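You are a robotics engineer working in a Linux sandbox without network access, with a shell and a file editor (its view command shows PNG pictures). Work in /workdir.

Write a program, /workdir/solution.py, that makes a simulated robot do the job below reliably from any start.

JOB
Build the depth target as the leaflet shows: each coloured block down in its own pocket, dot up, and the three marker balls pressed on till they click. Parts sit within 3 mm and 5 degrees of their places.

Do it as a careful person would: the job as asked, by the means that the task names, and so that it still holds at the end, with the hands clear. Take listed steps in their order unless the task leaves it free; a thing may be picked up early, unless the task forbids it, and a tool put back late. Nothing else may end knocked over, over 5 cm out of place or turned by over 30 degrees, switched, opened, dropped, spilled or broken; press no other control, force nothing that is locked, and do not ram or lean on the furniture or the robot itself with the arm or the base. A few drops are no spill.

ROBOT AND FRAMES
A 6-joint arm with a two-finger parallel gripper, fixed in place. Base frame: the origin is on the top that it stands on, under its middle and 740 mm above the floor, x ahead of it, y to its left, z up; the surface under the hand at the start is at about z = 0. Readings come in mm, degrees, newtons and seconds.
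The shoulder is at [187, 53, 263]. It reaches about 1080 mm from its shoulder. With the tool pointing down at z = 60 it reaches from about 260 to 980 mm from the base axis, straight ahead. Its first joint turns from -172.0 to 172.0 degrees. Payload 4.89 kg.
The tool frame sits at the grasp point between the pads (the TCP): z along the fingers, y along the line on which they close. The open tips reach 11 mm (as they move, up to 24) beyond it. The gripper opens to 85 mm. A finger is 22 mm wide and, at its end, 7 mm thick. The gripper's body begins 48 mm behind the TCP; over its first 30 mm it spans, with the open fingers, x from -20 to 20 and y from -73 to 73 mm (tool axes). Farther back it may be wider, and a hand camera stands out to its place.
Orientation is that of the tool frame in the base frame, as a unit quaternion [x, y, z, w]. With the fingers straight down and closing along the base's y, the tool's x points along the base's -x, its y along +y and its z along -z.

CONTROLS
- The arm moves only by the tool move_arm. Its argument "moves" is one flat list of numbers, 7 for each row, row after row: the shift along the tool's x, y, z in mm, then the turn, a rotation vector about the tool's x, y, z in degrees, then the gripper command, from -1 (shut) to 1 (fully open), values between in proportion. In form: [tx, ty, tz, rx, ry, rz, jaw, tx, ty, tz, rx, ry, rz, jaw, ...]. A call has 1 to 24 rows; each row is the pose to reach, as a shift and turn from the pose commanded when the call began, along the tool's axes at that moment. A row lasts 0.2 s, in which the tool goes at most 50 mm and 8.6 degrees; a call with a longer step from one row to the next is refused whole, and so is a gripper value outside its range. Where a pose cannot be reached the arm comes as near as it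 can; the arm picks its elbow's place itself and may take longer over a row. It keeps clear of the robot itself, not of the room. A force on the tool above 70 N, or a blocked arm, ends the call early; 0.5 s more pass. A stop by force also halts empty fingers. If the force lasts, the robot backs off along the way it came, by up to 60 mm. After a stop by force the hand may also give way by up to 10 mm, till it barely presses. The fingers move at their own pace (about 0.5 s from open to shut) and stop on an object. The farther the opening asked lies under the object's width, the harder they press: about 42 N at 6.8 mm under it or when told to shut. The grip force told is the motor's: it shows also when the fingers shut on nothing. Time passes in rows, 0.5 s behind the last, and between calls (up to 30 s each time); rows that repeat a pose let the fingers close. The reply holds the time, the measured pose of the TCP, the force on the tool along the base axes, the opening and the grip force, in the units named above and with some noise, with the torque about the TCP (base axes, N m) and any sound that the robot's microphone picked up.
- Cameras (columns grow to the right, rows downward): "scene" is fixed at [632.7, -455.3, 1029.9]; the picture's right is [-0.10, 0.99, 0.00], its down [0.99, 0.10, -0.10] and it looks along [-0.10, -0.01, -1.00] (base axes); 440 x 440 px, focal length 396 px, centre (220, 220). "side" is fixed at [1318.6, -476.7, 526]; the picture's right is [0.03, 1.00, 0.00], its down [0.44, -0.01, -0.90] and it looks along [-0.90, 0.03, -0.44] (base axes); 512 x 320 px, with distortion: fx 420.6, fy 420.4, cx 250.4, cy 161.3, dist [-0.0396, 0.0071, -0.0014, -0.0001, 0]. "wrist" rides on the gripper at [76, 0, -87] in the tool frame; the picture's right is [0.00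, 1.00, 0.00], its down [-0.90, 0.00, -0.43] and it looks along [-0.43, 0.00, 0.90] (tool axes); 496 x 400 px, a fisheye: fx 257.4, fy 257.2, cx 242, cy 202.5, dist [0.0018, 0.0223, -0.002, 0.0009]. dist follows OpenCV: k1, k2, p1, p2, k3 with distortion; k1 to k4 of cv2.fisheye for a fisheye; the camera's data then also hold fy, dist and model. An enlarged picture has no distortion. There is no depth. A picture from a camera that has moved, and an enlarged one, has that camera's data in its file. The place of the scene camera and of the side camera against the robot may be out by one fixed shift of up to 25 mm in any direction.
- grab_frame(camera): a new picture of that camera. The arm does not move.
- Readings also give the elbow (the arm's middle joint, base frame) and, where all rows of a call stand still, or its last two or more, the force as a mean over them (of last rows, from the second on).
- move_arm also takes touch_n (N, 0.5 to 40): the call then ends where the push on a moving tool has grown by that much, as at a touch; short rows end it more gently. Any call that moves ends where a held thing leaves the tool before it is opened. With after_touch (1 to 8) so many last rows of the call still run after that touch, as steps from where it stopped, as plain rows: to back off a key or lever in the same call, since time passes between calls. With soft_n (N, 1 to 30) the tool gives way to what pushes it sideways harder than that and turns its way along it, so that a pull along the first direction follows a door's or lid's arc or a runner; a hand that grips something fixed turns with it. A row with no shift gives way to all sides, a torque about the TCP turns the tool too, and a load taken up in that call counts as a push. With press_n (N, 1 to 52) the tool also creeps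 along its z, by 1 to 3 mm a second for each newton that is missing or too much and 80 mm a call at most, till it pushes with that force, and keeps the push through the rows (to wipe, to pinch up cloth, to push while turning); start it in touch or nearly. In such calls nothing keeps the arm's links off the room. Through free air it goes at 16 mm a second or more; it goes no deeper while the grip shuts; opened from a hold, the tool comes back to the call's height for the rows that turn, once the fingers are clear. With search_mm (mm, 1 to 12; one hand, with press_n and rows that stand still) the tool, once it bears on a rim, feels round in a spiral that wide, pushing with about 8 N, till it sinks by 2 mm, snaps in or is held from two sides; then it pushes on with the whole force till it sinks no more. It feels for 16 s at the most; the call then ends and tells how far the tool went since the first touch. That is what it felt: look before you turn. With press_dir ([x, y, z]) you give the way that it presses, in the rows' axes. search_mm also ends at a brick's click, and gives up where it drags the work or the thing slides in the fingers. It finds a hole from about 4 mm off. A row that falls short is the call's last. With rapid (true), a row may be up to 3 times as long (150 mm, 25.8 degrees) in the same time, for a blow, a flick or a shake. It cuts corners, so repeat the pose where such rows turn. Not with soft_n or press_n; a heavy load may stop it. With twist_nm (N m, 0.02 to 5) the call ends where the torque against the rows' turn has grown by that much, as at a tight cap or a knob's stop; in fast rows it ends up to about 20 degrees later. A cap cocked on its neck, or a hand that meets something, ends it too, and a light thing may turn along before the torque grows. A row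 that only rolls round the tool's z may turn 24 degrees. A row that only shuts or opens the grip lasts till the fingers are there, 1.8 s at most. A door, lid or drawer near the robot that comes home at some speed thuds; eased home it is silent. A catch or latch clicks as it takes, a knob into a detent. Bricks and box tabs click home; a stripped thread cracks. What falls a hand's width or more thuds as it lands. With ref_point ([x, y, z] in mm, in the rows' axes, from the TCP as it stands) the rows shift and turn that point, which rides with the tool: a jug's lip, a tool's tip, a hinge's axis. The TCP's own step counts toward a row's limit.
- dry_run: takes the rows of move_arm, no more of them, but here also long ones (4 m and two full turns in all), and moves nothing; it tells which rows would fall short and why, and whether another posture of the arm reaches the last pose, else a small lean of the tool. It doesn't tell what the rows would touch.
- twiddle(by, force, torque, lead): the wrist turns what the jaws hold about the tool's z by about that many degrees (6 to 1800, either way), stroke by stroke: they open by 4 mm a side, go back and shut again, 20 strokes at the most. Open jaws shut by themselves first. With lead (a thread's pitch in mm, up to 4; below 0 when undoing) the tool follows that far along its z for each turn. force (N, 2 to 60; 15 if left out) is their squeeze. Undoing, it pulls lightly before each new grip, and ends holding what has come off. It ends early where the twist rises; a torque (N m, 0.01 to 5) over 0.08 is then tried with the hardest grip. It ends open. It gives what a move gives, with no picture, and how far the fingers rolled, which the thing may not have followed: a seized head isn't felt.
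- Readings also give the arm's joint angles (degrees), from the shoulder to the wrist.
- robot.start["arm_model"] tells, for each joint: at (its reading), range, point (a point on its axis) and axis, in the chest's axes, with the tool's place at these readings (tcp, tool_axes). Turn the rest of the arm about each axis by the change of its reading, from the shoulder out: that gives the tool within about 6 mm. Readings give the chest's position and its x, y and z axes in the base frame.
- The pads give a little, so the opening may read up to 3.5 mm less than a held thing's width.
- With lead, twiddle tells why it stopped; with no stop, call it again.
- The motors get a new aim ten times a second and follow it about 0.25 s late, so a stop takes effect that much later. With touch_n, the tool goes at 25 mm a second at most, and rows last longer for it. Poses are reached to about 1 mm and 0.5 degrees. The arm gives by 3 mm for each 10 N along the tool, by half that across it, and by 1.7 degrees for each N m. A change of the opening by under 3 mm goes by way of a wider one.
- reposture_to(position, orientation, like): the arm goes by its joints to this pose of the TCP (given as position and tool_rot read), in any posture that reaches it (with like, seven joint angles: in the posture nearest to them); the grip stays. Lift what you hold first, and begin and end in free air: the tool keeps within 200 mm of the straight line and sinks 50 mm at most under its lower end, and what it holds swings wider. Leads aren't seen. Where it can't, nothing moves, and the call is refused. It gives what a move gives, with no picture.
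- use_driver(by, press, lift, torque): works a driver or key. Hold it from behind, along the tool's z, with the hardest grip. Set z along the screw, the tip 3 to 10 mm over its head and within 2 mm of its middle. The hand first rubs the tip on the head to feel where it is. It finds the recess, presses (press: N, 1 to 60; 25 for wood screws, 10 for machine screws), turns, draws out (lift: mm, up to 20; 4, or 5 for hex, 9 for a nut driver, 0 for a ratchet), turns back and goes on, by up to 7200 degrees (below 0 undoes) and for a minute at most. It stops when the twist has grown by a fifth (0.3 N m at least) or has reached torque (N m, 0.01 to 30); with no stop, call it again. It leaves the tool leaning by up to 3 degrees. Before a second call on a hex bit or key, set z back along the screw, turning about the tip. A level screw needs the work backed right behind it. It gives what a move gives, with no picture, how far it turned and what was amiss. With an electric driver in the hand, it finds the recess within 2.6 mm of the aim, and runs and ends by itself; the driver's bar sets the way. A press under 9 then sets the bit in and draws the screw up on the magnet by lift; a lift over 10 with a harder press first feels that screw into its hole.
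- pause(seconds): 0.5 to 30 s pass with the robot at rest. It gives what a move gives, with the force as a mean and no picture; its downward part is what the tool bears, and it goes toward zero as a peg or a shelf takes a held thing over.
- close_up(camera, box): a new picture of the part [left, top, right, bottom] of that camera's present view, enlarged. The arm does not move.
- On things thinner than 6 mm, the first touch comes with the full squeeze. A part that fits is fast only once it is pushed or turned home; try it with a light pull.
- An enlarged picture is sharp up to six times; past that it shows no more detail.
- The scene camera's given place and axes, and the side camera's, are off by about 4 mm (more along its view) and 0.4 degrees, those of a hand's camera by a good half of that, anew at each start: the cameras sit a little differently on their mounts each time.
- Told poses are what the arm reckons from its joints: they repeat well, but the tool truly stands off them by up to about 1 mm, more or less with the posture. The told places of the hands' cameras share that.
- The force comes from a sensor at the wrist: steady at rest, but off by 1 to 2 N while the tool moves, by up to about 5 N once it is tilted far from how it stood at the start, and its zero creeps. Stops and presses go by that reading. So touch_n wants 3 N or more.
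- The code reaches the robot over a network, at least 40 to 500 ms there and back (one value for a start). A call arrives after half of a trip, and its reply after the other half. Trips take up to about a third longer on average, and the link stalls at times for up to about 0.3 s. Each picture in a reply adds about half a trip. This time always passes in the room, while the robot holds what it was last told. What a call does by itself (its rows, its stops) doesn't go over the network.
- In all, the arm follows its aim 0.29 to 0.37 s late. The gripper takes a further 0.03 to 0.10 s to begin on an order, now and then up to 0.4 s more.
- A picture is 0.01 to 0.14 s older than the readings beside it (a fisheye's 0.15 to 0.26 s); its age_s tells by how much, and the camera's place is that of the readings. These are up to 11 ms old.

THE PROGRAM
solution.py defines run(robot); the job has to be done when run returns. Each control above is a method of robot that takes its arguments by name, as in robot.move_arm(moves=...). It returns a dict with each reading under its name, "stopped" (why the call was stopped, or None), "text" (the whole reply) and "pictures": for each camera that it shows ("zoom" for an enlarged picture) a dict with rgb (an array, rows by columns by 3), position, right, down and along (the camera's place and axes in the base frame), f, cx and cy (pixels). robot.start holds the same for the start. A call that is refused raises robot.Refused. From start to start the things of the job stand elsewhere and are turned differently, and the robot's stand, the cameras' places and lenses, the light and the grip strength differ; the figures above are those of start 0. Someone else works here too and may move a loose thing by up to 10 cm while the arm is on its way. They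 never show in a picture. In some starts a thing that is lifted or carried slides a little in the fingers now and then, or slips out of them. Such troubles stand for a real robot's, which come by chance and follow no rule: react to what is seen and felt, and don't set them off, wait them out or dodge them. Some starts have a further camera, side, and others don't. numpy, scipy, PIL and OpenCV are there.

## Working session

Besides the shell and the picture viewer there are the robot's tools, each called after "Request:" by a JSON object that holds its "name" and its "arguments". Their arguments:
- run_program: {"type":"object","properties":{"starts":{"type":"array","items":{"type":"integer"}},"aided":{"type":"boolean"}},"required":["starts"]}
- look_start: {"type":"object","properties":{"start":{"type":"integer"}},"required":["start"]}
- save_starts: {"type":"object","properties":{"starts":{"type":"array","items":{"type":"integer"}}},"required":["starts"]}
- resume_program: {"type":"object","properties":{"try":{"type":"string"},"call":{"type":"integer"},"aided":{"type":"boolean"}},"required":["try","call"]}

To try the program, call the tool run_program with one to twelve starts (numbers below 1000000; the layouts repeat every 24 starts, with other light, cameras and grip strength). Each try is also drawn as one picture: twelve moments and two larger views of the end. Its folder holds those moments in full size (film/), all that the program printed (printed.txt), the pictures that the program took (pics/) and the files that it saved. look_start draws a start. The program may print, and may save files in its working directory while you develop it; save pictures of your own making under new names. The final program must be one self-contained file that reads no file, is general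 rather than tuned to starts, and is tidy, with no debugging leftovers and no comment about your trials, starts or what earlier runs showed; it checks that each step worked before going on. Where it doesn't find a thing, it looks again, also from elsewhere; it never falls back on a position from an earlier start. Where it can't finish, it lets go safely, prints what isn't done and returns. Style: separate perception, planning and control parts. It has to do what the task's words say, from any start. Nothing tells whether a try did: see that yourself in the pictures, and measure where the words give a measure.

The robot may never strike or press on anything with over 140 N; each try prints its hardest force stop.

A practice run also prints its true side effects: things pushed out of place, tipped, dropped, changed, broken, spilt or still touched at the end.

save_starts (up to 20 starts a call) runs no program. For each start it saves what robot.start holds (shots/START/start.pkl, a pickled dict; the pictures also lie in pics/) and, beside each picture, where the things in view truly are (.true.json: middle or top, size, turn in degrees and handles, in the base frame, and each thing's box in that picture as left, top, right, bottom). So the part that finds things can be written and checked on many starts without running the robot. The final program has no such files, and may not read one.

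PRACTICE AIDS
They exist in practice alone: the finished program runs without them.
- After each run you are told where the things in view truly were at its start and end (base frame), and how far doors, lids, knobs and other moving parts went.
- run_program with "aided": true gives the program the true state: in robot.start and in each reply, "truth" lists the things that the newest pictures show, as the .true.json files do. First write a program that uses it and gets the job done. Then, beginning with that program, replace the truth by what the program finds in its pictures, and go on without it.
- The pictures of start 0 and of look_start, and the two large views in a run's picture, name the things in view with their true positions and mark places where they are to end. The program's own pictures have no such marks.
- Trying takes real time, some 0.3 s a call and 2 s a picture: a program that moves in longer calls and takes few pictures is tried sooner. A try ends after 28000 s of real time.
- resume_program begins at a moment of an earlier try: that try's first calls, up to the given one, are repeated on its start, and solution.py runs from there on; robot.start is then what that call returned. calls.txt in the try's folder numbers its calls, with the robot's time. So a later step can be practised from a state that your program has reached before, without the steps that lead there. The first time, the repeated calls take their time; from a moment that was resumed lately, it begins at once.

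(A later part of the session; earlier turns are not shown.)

```bash
cd /workdir && wc -l src/*.py && cat src/00_head.py src/10_geometry.py src/20_kit.py
```

```text
   18 src/00_head.py
  159 src/10_geometry.py
  258 src/20_kit.py
   81 src/30_robot.py
  176 src/40_views.py
  138 src/44_blocks.py
  213 src/46_survey.py
  106 src/50_routes.py
  218 src/54_grasps.py
   91 src/60_control.py
  191 src/62_scout.py
  157 src/64_fitter.py
   36 src/70_job.py
 1842 total
"""Builds the depth target: eight keyed blocks into their pockets, then three marker balls onto their posts.

The file has these parts: geometry, the kit, the robot, perception, planning, control, and the job that uses them.
Lengths are in mm and angles in degrees; a pose is a 4 x 4 matrix in the base frame unless said otherwise.
"""
import contextlib
import functools
import heapq
import itertools
import re
from dataclasses import dataclass, field

import cv2
import numpy as np
from numpy.lib.stride_tricks import sliding_window_view
from scipy import ndimage, sparse
from scipy.spatial.transform import Rotation


# ======================================================================================================================
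# Geometry
# ======================================================================================================================

X, Y, Z = np.eye(3)


def unit(v):
    v = np.asarray(v, float)
    return v / np.maximum(np.linalg.norm(v, axis=-1, keepdims=True), 1e-9)


def turn(vector):
    """Rotation matrix of a rotation vector."""
    return Rotation.from_rotvec(vector, degrees=True).as_matrix()


def spins(degrees):
    """Rotations about z."""
    return turn(np.outer(degrees, Z))


def turn_vector(matrix):
    return Rotation.from_matrix(matrix).as_rotvec(degrees=True)


def swing(a, b):
    """The shortest rotation that takes direction a to direction b."""
    return turn(unit(np.cross(a, b)) * angle(a, b))


def angle(a, b):
    return np.degrees(np.arccos(np.clip(np.sum(unit(a) * unit(b), axis=-1), -1, 1)))


def heading(v):
    return np.degrees(np.arctan2(v[..., 1], v[..., 0]))


def direction_at(azimuth, slant):
    return turn(Z * azimuth) @ turn(Y * slant) @ Z


def axis_directions(count):
    """Directions spread evenly over the sphere."""
    height = 1 - (2 * np.arange(count) + 1) / count
    return spins(np.arange(count) * 137.508) @ X * np.sqrt(1 - height ** 2)[:, None] + np.outer(height, Z)


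def wrap(degrees):
    return (degrees + 180) % 360 - 180


def pose(rotation=np.eye(3), position=(0, 0, 0)):
    rotation, position = np.asarray(rotation, float), np.asarray(position, float)
    result = np.zeros(np.broadcast_shapes(rotation.shape[:-2], position.shape[:-1]) + (4, 4))
    result[..., :3, :3], result[..., :3, 3], result[..., 3, 3] = rotation, position, 1
    return result


def level_pose(x, y, z, yaw):
    return pose(turn(Z * yaw), (x, y, z))


def shifted(frame, offset):
    """The pose moved along the base axes."""
    return pose(position=offset) @ frame


def inverse(frame):
    return np.linalg.inv(frame)


def carry(frame, points):
    """Points given in the frame, seen from outside it."""
    return np.asarray(points, float) @ frame[:3, :3].T + frame[:3, 3]


def difference(a, b):
    """Distance and angle between two poses."""
    return np.linalg.norm(a[:3, 3] - b[:3, 3]), np.linalg.norm(turn_vector(a[:3, :3].T @ b[:3, :3]))


def lean(frame):
    """How far the frame's z is from straight up."""
    return angle(frame[..., :3, 2], Z)


def grid(*axes):
    return np.stack(np.meshgrid(*axes, indexing="ij"), axis=-1).reshape(-1, len(axes))


class Boxes:
    """A set of oriented boxes: the shape in which everything is checked for collisions and for blocking a view."""

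    def __init__(self, frames=(), halves=()):
        self.frames = np.asarray(frames, float).reshape(-1, 4, 4)
        self.halves = np.asarray(halves, float).reshape(-1, 3)

    @staticmethod
    def between(low, high):
        low, high = np.asarray(low, float), np.asarray(high, float)
        return Boxes(pose(position=(low + high) / 2), abs(high - low) / 2)

    @staticmethod
    def bar(a, b, side, half_side, half_across, overhang=0.0):
        """A box from point a to point b, with its x along side."""
        a, b = np.asarray(a, float), np.asarray(b, float)
        along = unit(b - a)
        axes = np.column_stack([side, np.cross(along, side), along])
        return Boxes(pose(axes, (a + b) / 2), (half_side, half_across, np.linalg.norm(b - a) / 2 + overhang))

    def __add__(self, other):
        return Boxes(np.concatenate([self.frames, other.frames]), np.concatenate([self.halves, other.halves]))

    def at(self, frame):
        return Boxes(frame @ self.frames, self.halves)

    def grown(self, margin):
        return Boxes(self.frames, self.halves + margin)

    def lowest(self):
        return (self.frames[:, 2, 3] - np.sum(abs(self.frames[:, 2, :3]) * self.halves, axis=1)).min()

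    def distance(self, points):
        """Distance from each point to the nearest box."""
        local = np.einsum("...bi,bij->...bj", points[..., None, :] - self.frames[:, :3, 3], self.frames[:, :3, :3])
        return np.linalg.norm(np.maximum(abs(local) - self.halves, 0), axis=-1).min(axis=-1, initial=np.inf)

    def hide(self, eye, points):
        """Which points have a box between them and the eye."""
        axes = self.frames[:, :3, :3]
        start = np.einsum("bi,bij->bj", eye - self.frames[:, :3, 3], axes)
        ray = np.einsum("ni,bij->nbj", points - eye, axes)
        ray[abs(ray) < 1e-9] = 1e-9
        middle, spread = -start / ray, self.halves / abs(ray)
        enter, leave = (middle - spread).max(axis=2), (middle + spread).min(axis=2)
        return ((enter < leave) & (enter < 1) & (leave > 0)).any(axis=1)

    def gap(self, other, limit=40.0):
        """Smallest gap to the other boxes by separating axes, capped at the limit; below 0 they overlap."""
        offset = self.frames[:, None, :3, 3] - other.frames[:, :3, 3]
        local = np.einsum("abi,bij->abj", offset, other.frames[:, :3, :3])
        reach = np.linalg.norm(self.halves, axis=1)[:, None] + limit
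        mine, theirs = np.nonzero(np.linalg.norm(np.maximum(abs(local) - other.halves, 0), axis=2) < reach)
        if not len(mine):
            return limit
        a, b, t = other.halves[theirs], self.halves[mine], local[mine, theirs]
        r = other.frames[theirs, :3, :3].transpose(0, 2, 1) @ self.frames[mine, :3, :3]
        s, u, v = abs(r), [1, 2, 0], [2, 0, 1]
        faces_a = abs(t) - a - np.einsum("nij,nj->ni", s, b)
        faces_b = abs(np.einsum("nij,ni->nj", r, t)) - b - np.einsum("nij,ni->nj", s, a)
        edges = (abs(t[:, v, None] * r[:, u] - t[:, u, None] * r[:, v])
                 - a[:, u, None] * s[:, v] - a[:, v, None] * s[:, u]
                 - b[:, None, u] * s[:, :, v] - b[:, None, v] * s[:, :, u])
        edges = np.where(s < 0.999, edges / np.sqrt(np.maximum(1 - r * r, 1e-4)), -np.inf)
        return min(limit, np.hstack([faces_a, faces_b, edges.reshape(-1, 9)]).max(axis=1).min())


# ======================================================================================================================
# The kit, as the leaflet shows it
# ======================================================================================================================

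BLOCK_HALF, BLOCK_CUT, BLOCK_CHAMFER = 16.0, 11.0, 1.5
DOT_RADIUS, DOT_CORE, DOT_RANGE = 6.5, 2.1, 300.0
BALL_RADIUS, SOCKET_RADIUS, SOCKET_TOP, BALL_FOOT, BALL_LYING = 9.5, 7.5, 7.5, 18.5, 84.0
POCKET_HALF, POCKET_CUT, POCKET_DEPTH = 16.45, 11.35, 10.0
PLATE_HALF, PLATE_THICKNESS, PLATE_LEVEL = np.array([125.0, 97.0]), 18.0, 28.0
LABEL_LOW, LABEL_HIGH = np.array([-102.65, -87.15]), np.array([-17.35, -72.95])
POST_RADIUS, PIN_LENGTH = 6.0, 9.0
BOARD_HALF, BOARD_THICKNESS = np.array([310.0, 160.0]), 10.0
LEAFLET_HALF_WIDTH, LEAFLET_TOP, LEAFLET_DEPTH = 210.0, np.array([0.0, 141.0, 265.0]), 193.0

# The plate's frame lies in the middle of its top, with the label at its lower left.
# In the leaflet's order: colour, height, the pocket's middle, and the turn that takes the cut corner there from +x+y.
BLOCK_STEPS = (("red", 54, (-30, 30), -90), ("white", 66, (-90, 30), 0),
               ("yellow", 48, (90, 30), 180), ("blue", 60, (30, 30), 90),
               ("purple", 24, (-30, -30), 0), ("green", 36, (-90, -30), 90),
               ("teal", 30, (90, -30), -90), ("orange", 42, (30, -30), 180))
POST_SHOULDERS = np.array([(-110, 83, 43), (110, 83, 28), (60, -83, 13)], float)


def keyed_square(half, cut):
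    return np.array([(half, -half), (half, half - cut), (half - cut, half), (-half, half), (-half, -half)], float)


def rectangle(low, high):
    return np.array([low, (high[0], low[1]), high, (low[0], high[1])], float)


def raised(points, z):
    return np.column_stack([points, np.full(len(points), float(z))])


def along_sides(corners, spacing, inset):
    """Points along the sides of a closed polygon, with the sides' directions."""
    pieces = [along_line(a, b, spacing, inset) for a, b in zip(corners, np.roll(corners, -1, axis=0))]
    return tuple(np.concatenate(column) for column in zip(*pieces))


def along_line(a, b, spacing, inset):
    length, direction = np.linalg.norm(b - a), unit(b - a)
    steps = np.linspace(inset, length - inset, max(2, int(length / spacing)))
    return a + steps[:, None] * direction, np.tile(direction, (len(steps), 1))


def around(middle, u, v, radius, count):
    """Points on a circle, with its directions there."""
    t = np.arange(count)[:, None] * 2 * np.pi / count
    return middle + radius * (np.cos(t) * u + np.sin(t) * v), np.cos(t) * v - np.sin(t) * u


def inside(polygon, points, margin):
    sides = unit(np.roll(polygon, -1, axis=0) - polygon)
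    offset = points[:, None, :2] - polygon[:, :2]
    return (sides[:, 0] * offset[..., 1] - sides[:, 1] * offset[..., 0] > margin).all(axis=1)


def on_level(eye, points, z):
    """Where the rays from the eye through the points meet the level z."""
    return eye + (points - eye) * ((z - eye[2]) / (points[..., 2:] - eye[2]))


def joined(pieces):
    return tuple(np.concatenate(column) for column in zip(*pieces))


# Each shape gives the outline that an eye sees of it, in the shape's frame, as points, directions and signs.
# A sign of 1 says that the edge is brighter on its left, -1 on its right, 0 that this is not known.


class Block:
    """A square prism with one corner cut and a chamfered foot. Its frame lies in its middle, the dot towards +z."""

    def __init__(self, colour, height):
        self.colour, self.foot = colour, height / 2
        self.boxes = Boxes(pose(), (BLOCK_HALF, BLOCK_HALF, self.foot))
        section = keyed_square(BLOCK_HALF, BLOCK_CUT)
        top, shoulder = raised(section, self.foot), raised(section, BLOCK_CHAMFER - self.foot)
        sole = raised(section * (1 - BLOCK_CHAMFER / BLOCK_HALF), -self.foot)
        self.corners = np.vstack([top, shoulder, sole])
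        sides = unit(np.roll(top, -1, axis=0) - top)
        self.normals = np.vstack([np.cross(sides, Z), unit(np.cross(sides, shoulder - sole)), Z, -Z])
        self.offsets = (self.normals @ self.corners.T).max(axis=1)
        self.edges = []
        for k, following in zip(range(5), (1, 2, 3, 4, 0)):
            self.edges += [(top[k], top[following], (k, 10)), (top[following], shoulder[following], (k, following)),
                           (shoulder[k], shoulder[following], (k, k + 5)), (sole[k], sole[following], (k + 5, 11))]
        self.points, self.ways, self.faces = self.sampled(2.5)

    def sampled(self, spacing):
        """Points along the edges, with their directions and the two faces that meet there."""
        lines = [(*along_line(a, b, spacing, spacing / 2), faces) for a, b, faces in self.edges]
        return joined([(points, ways, np.tile(faces, (len(points), 1))) for points, ways, faces in lines])

    def facing(self, eye):
        """For each face, the sine of the angle under which the eye sees it."""
        return (eye @ self.normals.T - self.offsets) / np.linalg.norm(eye, axis=-1, keepdims=True)

    def shown(self, eye, faces):
        """Which edges the eye sees: those of the contour, and those between two faces that are both in full view."""
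        facing = self.facing(eye)[..., faces]
        front, back = facing.max(axis=-1), facing.min(axis=-1)
        return (front > 0) & ((back <= 0) | ((back > 0.1) & (faces[:, 1] != 11)))

    def outline(self, eye):
        seen = self.shown(eye, self.faces)
        pieces = [(self.points[seen], self.ways[seen], np.zeros(seen.sum()))]
        if self.facing(eye)[10] > 0.35 and np.linalg.norm(eye) < DOT_RANGE:
            pieces += [(*around(self.foot * Z, X, Y, radius, count), np.full(count, sign))
                       for radius, count, sign in ((DOT_RADIUS, 16, 0), (DOT_CORE, 8, 1))]
        return joined(pieces)


class Ball:
    """A sphere on a black socket. Its frame lies in the sphere's middle, with the socket towards -z."""

    colour, foot = "grey", BALL_FOOT
    boxes = Boxes.between((-BALL_RADIUS, -BALL_RADIUS, -BALL_FOOT), (BALL_RADIUS, BALL_RADIUS, BALL_RADIUS))
    corners = np.vstack([BALL_RADIUS * axis_directions(200), around(-BALL_FOOT * Z, X, Y, SOCKET_RADIUS, 24)[0]])

    def outline(self, eye):
        view = unit(eye)
        across = unit(np.cross(Z, view + 1e-6 * X))
        near = np.cross(across, Z)
        dip = BALL_RADIUS ** 2 / np.linalg.norm(eye)
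        rim, rim_ways = around(dip * view, across, np.cross(view, across), np.sqrt(BALL_RADIUS ** 2 - dip ** 2), 40)
        at_socket = on_level(eye, rim, -SOCKET_TOP) if view[2] < 0 else rim
        keep = (rim[:, 2] > -SOCKET_TOP) & ((view[2] >= 0) | (np.hypot(*at_socket.T[:2]) > SOCKET_RADIUS))
        base, base_ways = around(-BALL_FOOT * Z, near, across, SOCKET_RADIUS, 28)
        contour = (base @ near) * view[2] >= 0
        points, ways = joined([(base[contour], base_ways[contour] * np.sign(view[2])),
                               along_line(*(SOCKET_RADIUS * across - np.outer((BALL_FOOT, SOCKET_TOP), Z)), 1.5, 1.0),
                               along_line(*(-SOCKET_RADIUS * across - np.outer((SOCKET_TOP, BALL_FOOT), Z)), 1.5, 1.0)])
        clear = (np.linalg.norm(np.cross(unit(points - eye), eye), axis=1) > BALL_RADIUS + 0.8) | (view[2] < 0)
        radius = np.sqrt(BALL_RADIUS ** 2 - SOCKET_TOP ** 2) if view[2] > 0 else SOCKET_RADIUS
        neck, neck_ways = around(-SOCKET_TOP * Z, near, across, radius, 24)
        front = (neck @ view > dip) if view[2] > 0 else (neck @ near > 4)
        return joined([(rim[keep], rim_ways[keep], np.zeros(keep.sum())),
                       (neck[front], neck_ways[front], np.ones(front.sum())),
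                       (points[clear], ways[clear], -np.ones(clear.sum()))])


class Plate:
    """The black plate with its white pocket floors, its label and its posts."""

    pockets = [carry(level_pose(*middle, 0, yaw), raised(keyed_square(POCKET_HALF, POCKET_CUT), 0))
               for _, _, middle, yaw in BLOCK_STEPS]
    slab = Boxes.between((*-PLATE_HALF, -PLATE_THICKNESS), (*PLATE_HALF, 0))
    posts = [Boxes.between((x - POST_RADIUS, y - POST_RADIUS, 0), (x + POST_RADIUS, y + POST_RADIUS, z + PIN_LENGTH))
             for x, y, z in POST_SHOULDERS]

    def outline(self, eye):
        label, label_ways = along_sides(raised(rectangle(LABEL_LOW, LABEL_HIGH), 0), 3.0, 1.5)
        pieces = [(label, label_ways, np.ones(len(label)))]
        for pocket in self.pockets:
            rim, ways = along_sides(pocket, 3.0, 2.0)
            over_floor = inside(pocket, on_level(eye, rim, -POCKET_DEPTH), 0.4)
            pieces.append((rim[over_floor], ways[over_floor], np.ones(over_floor.sum())))
        border, ways = along_sides(raised(rectangle(-PLATE_HALF, PLATE_HALF), 0), 4.0, 3.0)
        far = np.cross(ways, eye - border)[:, 2] > 0
        border[~far, 2] = -PLATE_THICKNESS
        keep = far | (np.arange(len(far)) % 3 == 0)
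        points, ways, signs = joined(pieces + [(border[keep], ways[keep], -np.ones(keep.sum()))])
        clear = ~sum(self.posts, Boxes()).grown(1.5).hide(eye, points)
        return points[clear], ways[clear], signs[clear]


PLATE, BALL = Plate(), Ball()


def lowest(shape, frame):
    """Height of the lowest point of a block or a ball."""
    return frame[..., 2, 3] + (frame[..., 2, :3] @ shape.corners.T).min(axis=-1)


@dataclass(eq=False)
class Part:
    """A block or a ball, and where it was last seen."""
    name: str
    shape: object
    seat: np.ndarray
    post: Boxes = None
    frame: np.ndarray = None
    laid: bool = False
    fitted: bool = False

    @property
    def is_ball(self):
        return self.shape is BALL


def kit_parts():
    """The parts in the order of the leaflet, each with its seat in the plate's frame."""
    blocks = [Part(f"{colour} block", Block(colour, height), level_pose(*middle, height / 2 - POCKET_DEPTH, yaw))
              for colour, height, middle, yaw in BLOCK_STEPS]
    return blocks + [Part(f"ball for the {name} post", BALL, pose(position=shoulder + BALL_FOOT * Z), post)
                     for name, shoulder, post in zip(("tall", "middle", "short"), POST_SHOULDERS, PLATE.posts)]


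@dataclass
class World:
    """What is known of the table. The board's frame lies on its top, the leaflet's in the middle of its foot."""
    plate: np.ndarray = None
    board: np.ndarray = None
    leaflet: np.ndarray = None
    table: np.ndarray = None
    grey: np.ndarray = None
    parts: list = field(default_factory=kit_parts)

    def move_plate(self, frame):
        self.plate = frame
        for part in self.parts:
            if part.fitted:
                part.frame = frame @ part.seat

    def ground(self):
        boxes = Boxes.between((-2000, -2000, -200), (2000, 2000, 0))
        if self.board is not None:
            boxes += Boxes.between((*-BOARD_HALF - 1, -BOARD_THICKNESS), (*BOARD_HALF + 1, 0)).at(self.board)
        if self.plate is not None:
            boxes += PLATE.slab.at(self.plate)
        return boxes

    def things(self, without=None, without_post=None):
        """The posts and the parts."""
        posts = sum((post for post in PLATE.posts if post is not without_post), Boxes())
        boxes = Boxes() if self.plate is None else posts.at(self.plate)
        for part in self.parts:
            if part is not without and part.frame is not None:
                boxes += part.shape.boxes.at(part.frame)
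        return boxes

    def panel(self):
        if self.leaflet is None:
            return Boxes()
        return Boxes.bar(4 * Y, LEAFLET_TOP + 4 * Y, X, LEAFLET_HALF_WIDTH + 3, 6).at(self.leaflet)

    def room(self):
        """The robot's stand, the leaflet and the wall behind it."""
        if self.leaflet is None:
            return STAND
        base = Boxes.between((-LEAFLET_HALF_WIDTH, 0, 0), (LEAFLET_HALF_WIDTH, LEAFLET_DEPTH, 6))
        wall = Boxes.between((-2000, LEAFLET_DEPTH, 0), (2000, LEAFLET_DEPTH + 500, 2000))
        return STAND + self.panel() + (base + wall).at(self.leaflet)

    def obstacles(self, without=None):
        return self.ground() + self.things(without) + self.room()

    def level_at(self, point):
        """Height of the table, the board or the plate under a point."""
        for frame, half in ((self.plate, PLATE_HALF), (self.board, BOARD_HALF)):
            if np.all(abs(carry(inverse(frame), point)[:2]) < half):
                return frame[2, 3]
        return 0.0
```

```bash
cd /workdir && cat src/60_control.py src/64_fitter.py src/70_job.py
```

```text
# ======================================================================================================================
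# Control: the arm
# ======================================================================================================================

MAX_ROWS = 24


class Trouble(Exception):
    """A step didn't work; the text says how."""


def backed(tool, distance):
    """The tool's pose drawn back along its fingers."""
    return shifted(tool, -distance * tool[:3, 2])


class Arm:
    """The robot's controls in terms of poses. Rows are reckoned from the measured pose, so errors don't add up."""

    def __init__(self, robot, world):
        self.robot, self.world = robot, world
        self.opening, self.part, self.grasp, self.clicked = JAW_SPAN, None, None, False
        self._note(robot.start)

    def _note(self, reply):
        self.reply = reply
        self.tool = pose(Rotation.from_quat(reply["tool_rot"]).as_matrix(), reply["position"])
        self.width = max(0, min(round(reply["grip_width"]), JAW_SPAN))
        for sound in re.findall("snap|click|pop", str(reply.get("heard"))):
            self.clicked = sound != "pop"

    @property
    def load(self):
        """The held part in the tool frame."""
        return Boxes() if self.part is None else self.part.shape.boxes.at(self.grasp.held)

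    def move(self, poses, **options):
        """One call through the poses. Returns why it was stopped, or None."""
        relative = inverse(self.tool) @ np.array(poses)
        jaw = np.full(len(poses), np.clip(2 * self.opening / JAW_SPAN - 1, -1, 1))
        rows = np.column_stack([relative[:, :3, 3], turn_vector(relative[:, :3, :3]), jaw])
        try:
            self._note(self.robot.move_arm(moves=rows.ravel().tolist(), **options))
        except self.robot.Refused as refusal:
            raise Trouble(f"a move was refused: {refusal}") from refusal
        if self.part is not None and self.width < self.grasp.width / 2:
            self.part.frame, self.part = self.tool @ self.grasp.held, None
            raise Trouble("it slipped out of the fingers")
        return self.reply["stopped"]

    def still_holds(self):
        """Gives the fingers time to shut, and tells whether the part is still between them."""
        with contextlib.suppress(Trouble):
            self.move([self.tool] * 3)
        return self.part is not None

    def follow(self, legs):
        """Travels through free air, resting briefly at each corner."""
        poses = [tool for poses in legs for tool in poses + 2 * poses[-1:]][:-1]
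        for first in range(0, len(poses), MAX_ROWS):
            stopped = self.move(poses[first:first + MAX_ROWS])
            if stopped:
                raise Trouble(f"the arm was stopped on its way: {stopped}")

    def go_straight(self, goal, step=ROW_SHIFT):
        self.follow([straight(self.tool, goal, step)])

    def travel(self, goals, opening=None):
        """Goes to the first of the goals to which there is a clear route; tells whether there was one."""
        for goal in itertools.islice(goals, 6):
            legs = route(self.tool, goal, self.world, opening or self.width, self.load, self.part)
            if legs:
                self.follow(legs)
                return True
        return False

    def feel(self, goal, force, step):
        """Goes slowly towards the goal; tells whether a touch ended that."""
        poses = straight(self.tool, goal, step)
        return any(self.move(poses[first:first + MAX_ROWS], touch_n=force) for first in range(0, len(poses), MAX_ROWS))

    def press(self, force, direction, rows=6, **options):
        """Pushes along a direction with a force for some rows."""
        return self.move([self.tool] * rows, press_n=force, press_dir=(direction @ self.tool[:3, :3]).tolist(),
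                         **options)

    def set_opening(self, opening):
        self.opening = opening
        self.move([self.tool] * 2)


# ======================================================================================================================
# Control: handling the parts
# ======================================================================================================================

HOVER, SLACK = 10.0, 1.5


class Fitter:
    """Picks parts up and takes them to their seats."""

    def __init__(self, arm, scout, world):
        self.arm, self.scout, self.world = arm, scout, world

    def fit(self, part):
        """Takes a part to its seat, by way of the board where it first has to be turned."""
        for _ in range(5):
            self._pick(part)
            seat = self._carry_to_seat(part)
            if seat is not None:
                (self._press_ball if part.is_ball else self._insert_block)(seat)
                self._release()
                part.frame = self.world.plate @ seat
                part.fitted = self.scout.confirm(part)
                if not part.fitted:
                    raise Trouble("it isn't seen in its seat")
                return
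            self._set_down(part)
        raise Trouble("it could not be turned upright")

    def recover(self, part):
        """After a trouble: sets down what is held, gets the hand clear and looks where the part has got to."""
        arm = self.arm
        if arm.still_holds():
            arm.go_straight(shifted(arm.tool, LIFT * Z), 12)
            self.scout.measure_held()
            self._set_down(part)
        else:
            self._withdraw()
            self.scout.find(part)

    def _pick(self, part):
        arm = self.arm
        for _ in range(3):
            choice = Planner(self.world, part, arm.tool).grasp()
            if choice is None:
                raise Trouble("the hand has no room to grasp it")
            grasp, arm.opening = choice
            if not arm.travel([backed(grasp.tool(part.frame), APPROACH)], arm.opening):
                raise Trouble("there is no clear way to it")
            if self.scout.confirm(part):
                break
            self.scout.find(part)
        else:
            raise Trouble("it isn't where it seemed to be")
        tool = grasp.tool(part.frame)
        arm.go_straight(backed(tool, APPROACH - 10))
        if arm.feel(backed(tool, 8), 5, 5) or arm.feel(tool, 4, 2):
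            if difference(arm.tool, tool)[0] > 2.5:
                raise Trouble("the hand met something on its way down")
            arm.go_straight(shifted(arm.tool, 1.0 * Z))
        arm.set_opening(0)
        if not -5 < arm.width - grasp.width < 2:
            raise Trouble(f"the fingers closed to {arm.width} mm instead of {grasp.width:.0f}")
        arm.part, arm.grasp = part, Grasp(inverse(arm.tool) @ part.frame, grasp.width, grasp.hold)
        arm.go_straight(shifted(arm.tool, LIFT * Z), 12)
        self.scout.measure_held()

    def _withdraw(self):
        """Opens fingers that are closed on something, and draws the hand back."""
        arm = self.arm
        if arm.opening == 0 and arm.width > 2:
            arm.set_opening(min(arm.width + TIGHT_JAW_ROOM, JAW_SPAN))
        if arm.tool[2, 3] < TRAVEL_LEVEL + APPROACH:
            arm.go_straight(backed(arm.tool, APPROACH), 15)

    def _release(self):
        arm = self.arm
        arm.part.frame, arm.part = arm.tool @ arm.grasp.held, None
        self._withdraw()

    def _carry_over(self, frame, height):
        if not self.arm.travel([shifted(self.arm.grasp.tool(frame), height * Z)]):
            raise Trouble("there is no clear way to carry it")

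    def _set_down(self, part):
        arm = self.arm
        frame = Planner(self.world, part, arm.tool, SLACK).resting_place(arm.grasp)
        if frame is None:
            raise Trouble("there is no place to set it down")
        self._carry_over(frame, LIFT)
        self.scout.measure_held()
        arm.go_straight(shifted(arm.grasp.tool(frame), 15 * Z))
        arm.feel(shifted(arm.grasp.tool(frame), -4 * Z), 3, 1.5)
        self._release()
        part.laid = lean(frame) > 45
        if not self.scout.inspect(part, part.frame[:3, 3]):
            self.scout.find(part)

    def _carry_to_seat(self, part):
        """Takes the held part high over its seat and returns that in the plate's frame; None if it is held unfit."""
        arm, world = self.arm, self.world
        for _ in range(4):
            frame = Planner(world, part, arm.tool, SLACK).seat(arm.grasp)[1]
            if frame is None:
                return None
            seat, planned = inverse(world.plate) @ frame, arm.grasp.tool(frame)
            self._carry_over(frame, TRAVEL_LEVEL - lowest(part.shape, frame))
            if not self.scout.check_plate():
                self.scout.find_plate_again()
            self.scout.measure_held()
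            if max(difference(planned, self._over(seat, 0))) < 5 and difference(arm.tool, planned)[1] < 5:
                return seat
        raise Trouble("the plate keeps moving")

    def _over(self, seat, height):
        """The tool's pose that has the held part so high above its seat."""
        return self.arm.grasp.tool(self.world.plate @ shifted(seat, height * Z))

    def _height(self, seat):
        """Looks how far the held part is above its seat."""
        self.scout.measure_held()
        return (inverse(self.world.plate) @ self.arm.tool @ self.arm.grasp.held)[2, 3] - seat[2, 3]

    def _line_up(self, seat, entry):
        """Lowers the held part till it is just above the pocket's rim or the pin's tip, and lines it up by sight."""
        arm = self.arm
        if arm.feel(self._over(seat, entry + HOVER), 5, 5):
            raise Trouble("it met something on its way down")
        self.scout.check_plate()
        self.scout.measure_held()
        if difference(arm.tool, self._over(seat, 0))[1] > 8:
            raise Trouble("it turned between the fingers")
        arm.go_straight(self._over(seat, entry + 0.4 * HOVER))

    def _insert_block(self, seat):
        arm = self.arm
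        self._line_up(seat, POCKET_DEPTH)
        arm.feel(self._over(seat, -5), 6, 1.5)
        if self._height(seat) > 2.5:
            arm.press(12, -self.world.plate[:3, 2], search_mm=3)
            if self._height(seat) > 5:
                raise Trouble("it didn't go down into its pocket")

    def _press_ball(self, seat):
        arm = self.arm
        self._line_up(seat, PIN_LENGTH)
        arm.clicked = False
        arm.feel(self._over(seat, -5), 5, 1.5)
        if not arm.clicked and self._height(seat) > 4:
            arm.press(9, -self.world.plate[:3, 2], search_mm=4)
        for force in (8, 14):
            if not arm.clicked:
                arm.feel(shifted(arm.tool, -5 * self.world.plate[:3, 2]), force, 1)
        if not arm.clicked:
            raise Trouble("it didn't click onto its post")


# ======================================================================================================================
# The job
# ======================================================================================================================

ATTEMPTS = 6


def fit_with_care(part, scout, fitter):
    """Fits one part, sorting out each trouble before the next attempt."""
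    for attempt in range(ATTEMPTS):
        try:
            if attempt or part.frame is None:
                fitter.recover(part)
            fitter.fit(part)
            return
        except Trouble as trouble:
            print(f"The {part.name}: {trouble}.")
    raise Trouble(f"the {part.name} could not be fitted")


def run(robot):
    world = World()
    arm = Arm(robot, world)
    scout = Scout(robot, arm, world)
    fitter = Fitter(arm, scout, world)
    try:
        scout.take_bearings()
        scout.explore()
        for part in world.parts:
            fit_with_care(part, scout, fitter)
    except Trouble as trouble:
        print(f"Stopping: {trouble}.")
    left = [part.name for part in world.parts if not part.fitted]
    print("Not done: " + ", ".join(left) if left else "All parts are fitted.")
```

```bash
cd /workdir && cat src/30_robot.py src/40_views.py src/44_blocks.py
```

```text
# ======================================================================================================================
# The robot
# ======================================================================================================================

JAW_SPAN = 85.0
PAD_HALF_WIDTH, PAD_LENGTH = 11.0, 38.0
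POINTING_DOWN = np.diag([1.0, -1.0, -1.0])
CAMERA_MOUNT = pose([[0, -0.9025, -0.4307], [1, 0, 0], [0, -0.4307, 0.9025]], (76, 0, -87))

SHOULDER = np.array([60.0, 0.0, 263.0])
UPPER_ARM, FOREARM, SIDE_OFFSET, WRIST_LINK, WRIST_TO_TCP = 425.0, 392.0, 134.0, 100.0, 242.0
JOINT_RANGE = np.array([[-168, 168], [-90, 108], [10, 158], [-60, 268], [20, 160], [-174.5, 174.5]], float)
JOINT_RESERVE = np.array([4, 4, 8, 4, 4, 4], float)

CAMERA_BODY = Boxes.between((38, -20, -135), (99, 20, -82))
STAND = (Boxes.between((-170, -220, 0), (162, 152, 106)) + Boxes.between((-25, -85, 100), (145, 85, 345))
         + Boxes.between((-125, -205, 100), (-35, -115, 1200)))


def tip_reach(opening):
    """How far the fingertips lie beyond the TCP at this opening."""
    return np.sqrt(57.5 ** 2 - (opening / 2 - 5.7) ** 2) - 33.0


@functools.cache
def hand_boxes(opening):
    """The gripper in the tool frame."""
    half, tip = opening / 2, tip_reach(opening)
    crank = np.radians(32.6) - np.arcsin((half - 5.7) / 57.5)
    boxes = Boxes.between((-16, -42, -105), (16, 42, -62)) + Boxes.between((-16, -24, -62), (16, 24, -48))
    boxes += Boxes.between((-40, -40, -185), (40, 40, -100)) + Boxes.between((-57, -19, -128), (-35, 19, -83))
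    for side in (-1, 1):
        knuckle = (0, side * (half + 25.5), tip - 51)
        elbow = (0, side * (30.6 + 31.8 * np.cos(crank)), -83.5 + 31.8 * np.sin(crank))
        boxes += Boxes.between((-PAD_HALF_WIDTH, side * half, tip - PAD_LENGTH),
                               (PAD_HALF_WIDTH, side * (half + 7.5), tip))
        boxes += Boxes.between((-8, side * (half + 7), tip - 44), (8, side * (half + 14), tip - 5))
        boxes += Boxes.bar((0, side * (half + 9), tip - 30), knuckle, X, 9, 6)
        boxes += Boxes.bar(knuckle, elbow, X, 14, 7, 6)
        boxes += Boxes.bar(elbow, (0, side * 30.6, -83.5), X, 14, 8, 6)
        boxes += Boxes.bar((0, side * (half + 7.5), tip - 44.5), (0, side * 13.2, -77.5), X, 19.5, 6, 6)
    return boxes


def joints_for(tool, reserve=0.0):
    """Joint angles, elbow up, for a tool pose; None where that is out of range or within the reserve of its ends."""
    wrist = tool[:3, 3] - WRIST_TO_TCP * tool[:3, 2] - SHOULDER
    radius = np.hypot(wrist[0], wrist[1])
    if radius < 1.5 * SIDE_OFFSET:
        return None
    base = np.arctan2(wrist[1], wrist[0]) - np.arcsin(SIDE_OFFSET / radius)
    outward, sideways = np.array([np.cos(base), np.sin(base), 0]), np.array([-np.sin(base), np.cos(base), 0])
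    pitch = np.arctan2(-tool[:3, 2] @ outward, -tool[2, 2])
    link = np.cos(pitch) * outward - np.sin(pitch) * Z
    roll = np.arctan2(-link @ tool[:3, 1], -link @ tool[:3, 0])
    out, up = (wrist - WRIST_LINK * link) @ outward, (wrist - WRIST_LINK * link)[2]
    bend = (out ** 2 + up ** 2 - UPPER_ARM ** 2 - FOREARM ** 2) / (2 * UPPER_ARM * FOREARM)
    if abs(bend) > 1:
        return None
    elbow = np.arccos(bend)
    shoulder = np.arctan2(out, up) - np.arctan2(FOREARM * np.sin(elbow), UPPER_ARM + FOREARM * bend)
    joints = np.degrees([base, shoulder, elbow, shoulder + elbow - pitch, np.arccos(tool[:3, 2] @ sideways), -roll])
    within = (joints >= JOINT_RANGE[:, 0] + reserve) & (joints <= JOINT_RANGE[:, 1] - reserve)
    return joints if within.all() else None


def arm_boxes(tool, joints):
    """The forearm and the wrist in the base frame."""
    base, shoulder, elbow, bend = np.radians(joints[:4])
    outward, sideways = np.array([np.cos(base), np.sin(base), 0]), np.array([-np.sin(base), np.cos(base), 0])
    pitch = shoulder + elbow - bend
    link = np.cos(pitch) * outward - np.sin(pitch) * Z
    last = tool[:3, 3] - WRIST_TO_TCP * tool[:3, 2]
    middle = last - WRIST_LINK * link
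    first = middle - 127 * sideways
    top = SHOULDER + 7 * sideways + UPPER_ARM * (np.sin(shoulder) * outward + np.cos(shoulder) * Z)
    return (Boxes.bar(top, first, sideways, 58, 50, 42) + Boxes.bar(first, middle, link, 42, 42, 42)
            + Boxes.bar(middle, last, sideways, 42, 42, 50)
            + Boxes.bar(last - 55 * tool[:3, 2], last + 60 * tool[:3, 2], link, 42, 42))



# ======================================================================================================================
# Perception: pictures and edge fitting
# ======================================================================================================================

EDGE_STEP, EDGE_CONTRAST = 0.7, 0.02


class Lens:
    """Maps points in a camera's frame to picture coordinates: a pinhole, or a fisheye where the data say so."""

    def __init__(self, picture):
        self.focal = np.array([picture["f"], picture.get("fy", picture["f"])], float)
        self.centre = np.array([picture["cx"], picture["cy"]], float)
        self.fisheye = picture["dist"] if picture.get("model") == "fisheye" else None
        self.size = np.array(picture["rgb"].shape[1::-1])

    def project(self, points):
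        if self.fisheye is None:
            return self.centre + self.focal * points[..., :2] / np.maximum(points[..., 2:], 1e-3)
        radius = np.maximum(np.linalg.norm(points[..., :2], axis=-1, keepdims=True), 1e-9)
        theta = np.minimum(np.arctan2(radius, points[..., 2:]), 1.5)
        bent = theta * np.polyval([*self.fisheye[::-1], 1], theta ** 2)
        return self.centre + self.focal * points[..., :2] * bent / radius


@dataclass
class Mount:
    """How a camera truly sits, in the frame of the place that is told for it."""
    error: np.ndarray = field(default_factory=pose)


class View:
    """A picture with its camera, and the hand as it stood in the way."""

    def __init__(self, picture, mount, hand=Boxes()):
        axes = Rotation.from_matrix(np.column_stack([picture[name] for name in ("right", "down", "along")]))
        self.told, self.mount, self.hand = pose(axes.as_matrix(), picture["position"]), mount, hand
        self.lens = Lens(picture)
        self.image = cv2.GaussianBlur(picture["rgb"].astype(np.float32), (0, 0), 0.7)

    @property
    def frame(self):
        return self.told @ self.mount.error

    @property
    def eye(self):
        return self.frame[:3, 3]

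    def project(self, points):
        return self.lens.project(carry(inverse(self.frame), points))

    def sees(self, points, blockers=Boxes()):
        pixels = self.project(points)
        seen = np.all((pixels > 3) & (pixels < self.lens.size - 3), axis=1)
        if self.lens.fisheye is not None:
            seen &= np.linalg.norm((pixels - self.lens.centre) / self.lens.focal, axis=1) < 1.08
        seen[seen] = ~(self.hand + blockers).hide(self.eye, points[seen])
        return seen

    def colours(self, pixels):
        """The picture's colours at a two-dimensional array of picture coordinates."""
        where = np.clip(pixels - 0.5, -9, 9999).astype(np.float32)
        return cv2.remap(self.image, where, None, cv2.INTER_LINEAR, borderMode=cv2.BORDER_REPLICATE)

    def outline(self, shape, frame, blockers):
        """The visible outline of a shape at a pose, in the base frame."""
        points, ways, signs = shape.outline(carry(inverse(frame), self.eye))
        points, ways = carry(frame, points), ways @ frame[:3, :3].T
        seen = self.sees(points, blockers) & (abs(np.sum(ways * unit(points - self.eye), axis=1)) < 0.97)
        return points[seen], ways[seen], signs[seen]


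@dataclass
class Edges:
    """Outline points, each with the direction across it, the offset of the picture's edge and how clear that is."""
    points: np.ndarray
    across: np.ndarray
    offset: np.ndarray
    clarity: np.ndarray
    scale: np.ndarray

    def equations(self, middle, reach):
        """Weighted rows and residuals for a shift and a turn (radians) about the middle."""
        miss = self.offset / (0.4 * reach + 0.3 / self.scale)
        weight = np.sqrt(self.clarity / (1 + miss ** 2) ** 2) / (0.1 * reach + 0.4 / self.scale)
        rows = np.hstack([self.across, np.cross(self.points - middle, self.across)])
        return rows * weight[:, None], self.offset * weight

    def agreement(self, tolerance):
        return self.clarity * np.exp(-0.5 * (self.offset / np.hypot(tolerance, 0.6 / self.scale)) ** 2)


def find_edges(view, shape, frame, blockers, reach):
    """Looks across the shape's outline, as far as the reach, for the nearest clear edge in the picture."""
    points, ways, signs = view.outline(shape, frame, blockers)
    across = unit(np.cross(ways, points - view.eye))
    if not len(points):
        return Edges(points, across, signs, signs, signs)
    pixels = view.project(points)
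    stride, along = view.project(points + across) - pixels, unit(view.project(points + ways) - pixels)
    scale = np.linalg.norm(stride, axis=1)
    count = int((reach * np.median(scale) + 1.5) / EDGE_STEP) + 2
    steps = np.arange(-count, count + 1) * EDGE_STEP
    line = pixels[:, None] + steps[:, None] * unit(stride)[:, None]
    profile = sum(view.colours(line + side * along[:, None]) for side in (-1.5, 0, 1.5)) / 3
    change = profile[:, 2:] - profile[:, :-2]
    strength = np.where(signs[:, None] == 0, np.linalg.norm(change, axis=2), signs[:, None] * change.sum(axis=2) / 1.7)
    before, here, after = strength[:, :-2], strength[:, 1:-1], strength[:, 2:]
    contrast = np.maximum(here, 0) / (profile[:, 2:-2].sum(axis=2) / 1.7 + 60)
    clarity = np.where((here >= before) & (here > after), contrast ** 2 / (contrast ** 2 + EDGE_CONTRAST ** 2), 0)
    offsets = steps[2:-2] + EDGE_STEP * np.clip((after - before) / np.maximum(4 * here - 2 * (before + after), 1e-6),
                                                -0.5, 0.5)
    merit = clarity * contrast ** 0.25 * np.exp(-(offsets / steps[-1]) ** 2)
    best = np.arange(len(points)), merit.argmax(axis=1)
    return Edges(points, across, offsets[best] / scale, clarity[best], scale)


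def nudged(frame, step):
    """The pose after a shift and a turn (radians) about its own origin, both along the base axes."""
    return pose(turn(np.degrees(step[3:])) @ frame[:3, :3], frame[:3, 3] + step[:3])


def departure(frame, expected, spread, axes=None):
    """Rows and residuals that tie a pose to the expected one, with a spread in mm and degrees along the axes."""
    rows = np.kron(np.eye(2), (expected if axes is None else axes)[:3, :3].T)
    rows /= (np.asarray(spread, float) * np.repeat([1, np.pi / 180], 3))[:, None]
    back = np.radians(turn_vector(expected[:3, :3] @ frame[:3, :3].T))
    return rows, rows @ np.concatenate([expected[:3, 3] - frame[:3, 3], back])


@dataclass
class Fit:
    """A pose found in pictures. The support is the share of the outline that the pictures bear out."""
    frame: np.ndarray
    support: float


def best_fit(fits):
    return max(fits, key=lambda fit: fit.support)


def support(shape, frame, views, blockers, tolerance=0.6):
    agreement = np.concatenate([find_edges(view, shape, frame, blockers, 1.0).agreement(tolerance) for view in views])
    return agreement.sum() / max(len(agreement), 20)


def fit_shape(shape, frame, views, blockers, reaches, spread=(10, 10, 10, 20, 20, 20), axes=None, tolerance=0.6):
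    """Moves the shape from the given pose until its outline lies on the edges in all views."""
    expected = frame
    for reach in reaches:
        equations = [find_edges(view, shape, frame, blockers, reach).equations(frame[:3, 3], reach) for view in views]
        rows, residuals = joined(equations + [departure(frame, expected, spread, axes)])
        frame = nudged(frame, np.linalg.solve(rows.T @ rows, rows.T @ residuals))
    return Fit(frame, support(shape, frame, views, blockers, tolerance))


def calibrate(mount, plate, views, blockers):
    """Finds how the hand's camera sits and where the plate lies, from views of the plate from several sides."""
    level = level_pose(*plate[:2, 3], PLATE_LEVEL, heading(plate[:3, 0]))
    for reach in (6, 6, 4, 3, 2, 1.5, 1, 1, 1):
        equations = []
        for view in views:
            edges = find_edges(view, PLATE, plate, blockers, reach)
            rows, residuals = edges.equations(plate[:3, 3], reach)
            camera_rows = -edges.equations(view.eye, reach)[0] @ np.kron(np.eye(2), view.told[:3, :3])
            equations.append((np.hstack([rows, camera_rows]) / 4, residuals / 4))
        rows, residuals = departure(plate, level, (50, 50, 0.1, 0.5, 0.5, 20))
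        equations.append((np.hstack([rows, 0 * rows]), residuals))
        rows, residuals = departure(mount.error, pose(), (2, 2, 4, 0.3, 0.3, 0.3))
        equations.append((np.hstack([0 * rows, rows]), residuals))
        rows, residuals = joined(equations)
        step = np.linalg.solve(rows.T @ rows, rows.T @ residuals)
        plate, mount.error = nudged(plate, step[:6]), nudged(mount.error, step[6:])
    return Fit(plate, support(PLATE, plate, views, blockers))


# ======================================================================================================================
# Perception: the pose of a block or a ball
# ======================================================================================================================

PATCH_HALF, WAY_BINS = 70, 8
EDGE_HALO = ((1, 1.0), (3, 0.85), (5, 0.5), (7, 0.2))
SHIFTS = np.arange(-20, 21, 2)
OFFSETS = grid(np.arange(-16, 17, 2), np.arange(-16, 17, 2), np.arange(-16, 17, 2))
END_FOR_END = pose(turn(unit(X + Y) * 180))

# Turned end for end a block looks much the same, so only orientations with the dot's end up or level are tried.
BLOCK_ROTATIONS = np.concatenate(
    [swing(Z, axis) @ spins(np.arange(0, 360, 12)) for axis in axis_directions(260) if axis[2] > 0]
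    + [spins(np.arange(0, 360, 6))]
    + [spin @ turn(Y * 90) @ spins(np.arange(0, 360, 45)) for spin in spins(np.arange(0, 180, 4))])
BALL_ROTATIONS = np.array([np.eye(3), *(swing(Z, axis) for axis in axis_directions(150)),
                           *(spins(range(0, 360, 10)) @ turn(Y * BALL_LYING))])


def way_bins(ways):
    return np.rint(heading(ways) * WAY_BINS / 180).astype(int) % WAY_BINS


def edge_maps(image):
    """For each direction of an edge, how near each pixel is to a clear edge of that direction."""
    down, right = np.gradient(image, axis=(0, 1))
    ways = spins(np.arange(WAY_BINS) * 180 / WAY_BINS)[:, :2, 0].astype(np.float32)
    across = np.array([np.linalg.norm(down * cos - right * sin, axis=2) for cos, sin in ways])
    strongest = across.max(axis=0) + 1e-6
    contrast = strongest / (image.sum(axis=2) / 1.7 + 60)
    ridge = np.maximum(contrast - cv2.blur(contrast, (3, 3)), 0)
    clarity = ridge ** 2 / (ridge ** 2 + 0.005 ** 2)
    layers = [cv2.GaussianBlur(clarity * (layer / strongest) ** 10, (0, 0), 0.6) for layer in across]
    return np.array([np.max([share * cv2.dilate(layer, np.ones((size, size))) for size, share in EDGE_HALO], axis=0)
                     for layer in layers])


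class Patch:
    """What a view shows around a point, redrawn square to the line of sight at one pixel a mm."""

    def __init__(self, view, middle):
        self.sight, self.distance = unit(middle - view.eye), np.linalg.norm(middle - view.eye)
        right = unit(np.cross(view.frame[:3, 1], self.sight))
        self.axes = np.array([right, np.cross(self.sight, right), self.sight])
        steps = np.arange(-PATCH_HALF, PATCH_HALF, 0.5) - 0.25
        pixels = view.project(middle + grid(steps, steps)[:, ::-1] @ self.axes[:2]).reshape(len(steps), -1, 2)
        self.image = cv2.resize(view.colours(pixels), None, fx=0.5, fy=0.5, interpolation=cv2.INTER_AREA)

    def project(self, offsets):
        local = offsets @ self.axes.T
        return local[..., :2] * (self.distance / (self.distance + local[..., 2:]))

    def outlines(self, shape, rotations):
        """The shape's outlines at all orientations: which orientation each point belongs to, points and directions."""
        eyes = -self.distance * self.sight @ rotations
        if shape is BALL:
            pieces = [shape.outline(eye)[:2] for eye in eyes]
            which, points, ways = joined([(np.full(len(piece[0]), k), *piece) for k, piece in enumerate(pieces)])
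        else:
            points, ways, faces = shape.sampled(6.0)
            which, index = np.nonzero(shape.shown(eyes, faces))
            points, ways = points[index], ways[index]
        return which, *(np.einsum("nij,nj->ni", rotations[which], v) for v in (points, ways))

    def scores(self, shape, rotations):
        """How well the outline lies on edges, for each orientation (columns) at each of the OFFSETS (rows)."""
        which, points, ways = self.outlines(shape, rotations)
        ways = ways @ self.axes[:2].T
        weights = np.linalg.norm(ways, axis=1)
        weights /= np.bincount(which, weights)[which] ** 0.75
        windows = sliding_window_view(edge_maps(self.image), (np.ptp(SHIFTS) + 1,) * 2, axis=(1, 2))
        corner = np.rint(self.project(points)).astype(int) + PATCH_HALF + SHIFTS[0]
        cells = np.ravel_multi_index((way_bins(ways), corner[:, 1], corner[:, 0]), windows.shape[:3], mode="clip")
        cells, columns = np.unique(cells, return_inverse=True)
        under = windows[..., ::2, ::2][np.unravel_index(cells, windows.shape[:3])].reshape(len(cells), -1)
        by_shift = sparse.csr_matrix((weights.astype(np.float32), (which, columns))) @ under
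        right, down = (np.maximum(1 - abs(v[:, None] - SHIFTS) / 2, 0) for v in self.project(OFFSETS).T)
        blend = (down[:, :, None] * right[:, None, :]).reshape(len(OFFSETS), -1)
        return sparse.csr_matrix(blend.astype(np.float32)) @ by_shift.T


def likely_poses(shape, middle, views, count):
    """Distinct poses near the point at which the shape's outline lies on edges and nothing of it is under the table."""
    rotations = BALL_ROTATIONS if shape is BALL else BLOCK_ROTATIONS
    scores = sum(Patch(view, middle).scores(shape, rotations) for view in views)
    scores[lowest(shape, pose(rotations, middle)) + OFFSETS[:, 2:] < -3] = 0
    places, scores = scores.argmax(axis=0), scores.max(axis=0)
    for _ in range(count):
        best = scores.argmax()
        yield pose(rotations[best], middle + OFFSETS[places[best]])
        alike = np.einsum("rij,ij->r", rotations, rotations[best]) > 1 + 2 * np.cos(np.radians(17))
        scores[alike & (np.linalg.norm(OFFSETS[places] - OFFSETS[places[best]], axis=1) < 5)] = -1


def dot_vote(block, frame, views, blockers):
    """Above 0 where the views show that the dot is at the frame's +z, below 0 at its -z; 0 where no end is in view."""
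    spots = np.vstack([around(0 * Z, X, Y, radius, 8)[0] for radius in (0.5, (DOT_RADIUS + DOT_CORE) / 2)])
    vote = 0.0
    for view, end in itertools.product(views, (1, -1)):
        points = carry(frame, spots + end * block.foot * Z)
        facing = unit(view.eye - points[0]) @ frame[:3, 2] * end
        if facing > 0.25 and view.sees(points, blockers).all():
            core, ring = view.colours(view.project(points).reshape(2, -1, 2)).min(axis=2).mean(axis=1) + 5
            vote += facing * (end if core > 1.4 * ring else -end)
    return vote


def search_pose(shape, middle, views, blockers):
    """The pose of a block or a ball that lies in any way near the given point."""
    fits = [fit_shape(shape, frame, views, blockers, (2.5, 2, 1.5, 1, 1) if shape is BALL else (4, 3, 2, 1.5, 1))
            for frame in likely_poses(shape, middle, views, 10)]
    best = max(fits, key=lambda fit: fit.support + 0.05 * min(0, lowest(shape, fit.frame) + 2.5))
    if shape is BALL:
        axes = turn(Z * heading(best.frame[:3, 2])) @ turn(Y * lean(best.frame))
        return Fit(pose(axes, best.frame[:3, 3]), best.support)
    vote = dot_vote(shape, best.frame, views, blockers)
    ends = [end for end, sense in ((best.frame, 1), (best.frame @ END_FOR_END, -1)) if sense * vote >= 0]
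    return best_fit(fit_shape(shape, end @ pose(spin), views, blockers, (2, 1.5, 1, 1))
                    for end in ends for spin in spins((0, 90, 180, 270)))


def fit_held(shape, tool, held, views, blockers):
    """The pose of a part between the fingers, where it may have slid along them and turned about their closing line."""
    spread = (0.1, 1, 3, 3, 6, 3) if shape is BALL else (1, 1, 3, 0.7, 6, 0.7)
    changes = grid(np.arange(-6, 13 if shape is BALL else 35, 2), np.arange(-24, 25, 4))
    frames = tool @ pose(turn(np.outer(changes[:, 1], Y)) @ held[:3, :3], held[:3, 3] + np.outer(changes[:, 0], Z))
    doubts = abs(changes) @ (0.003, 0.012 if shape is BALL else 0.002)
    scores = np.array([support(shape, frame, views, blockers) for frame in frames]) - doubts
    fits = {k: fit_shape(shape, frames[k], views, blockers, (1.5, 1, 0.7, 0.5), spread, tool, 0.25)
            for k in np.argsort(-scores)[:5]}
    return fits[max(fits, key=lambda k: fits[k].support - doubts[k])]


def refit_plate(plate, views, blockers):
    """The plate near where it was."""
    return fit_shape(PLATE, plate, views, blockers, (5, 4, 3, 2, 1.5, 1), (10, 10, 0.5, 0.15, 0.15, 5))
```

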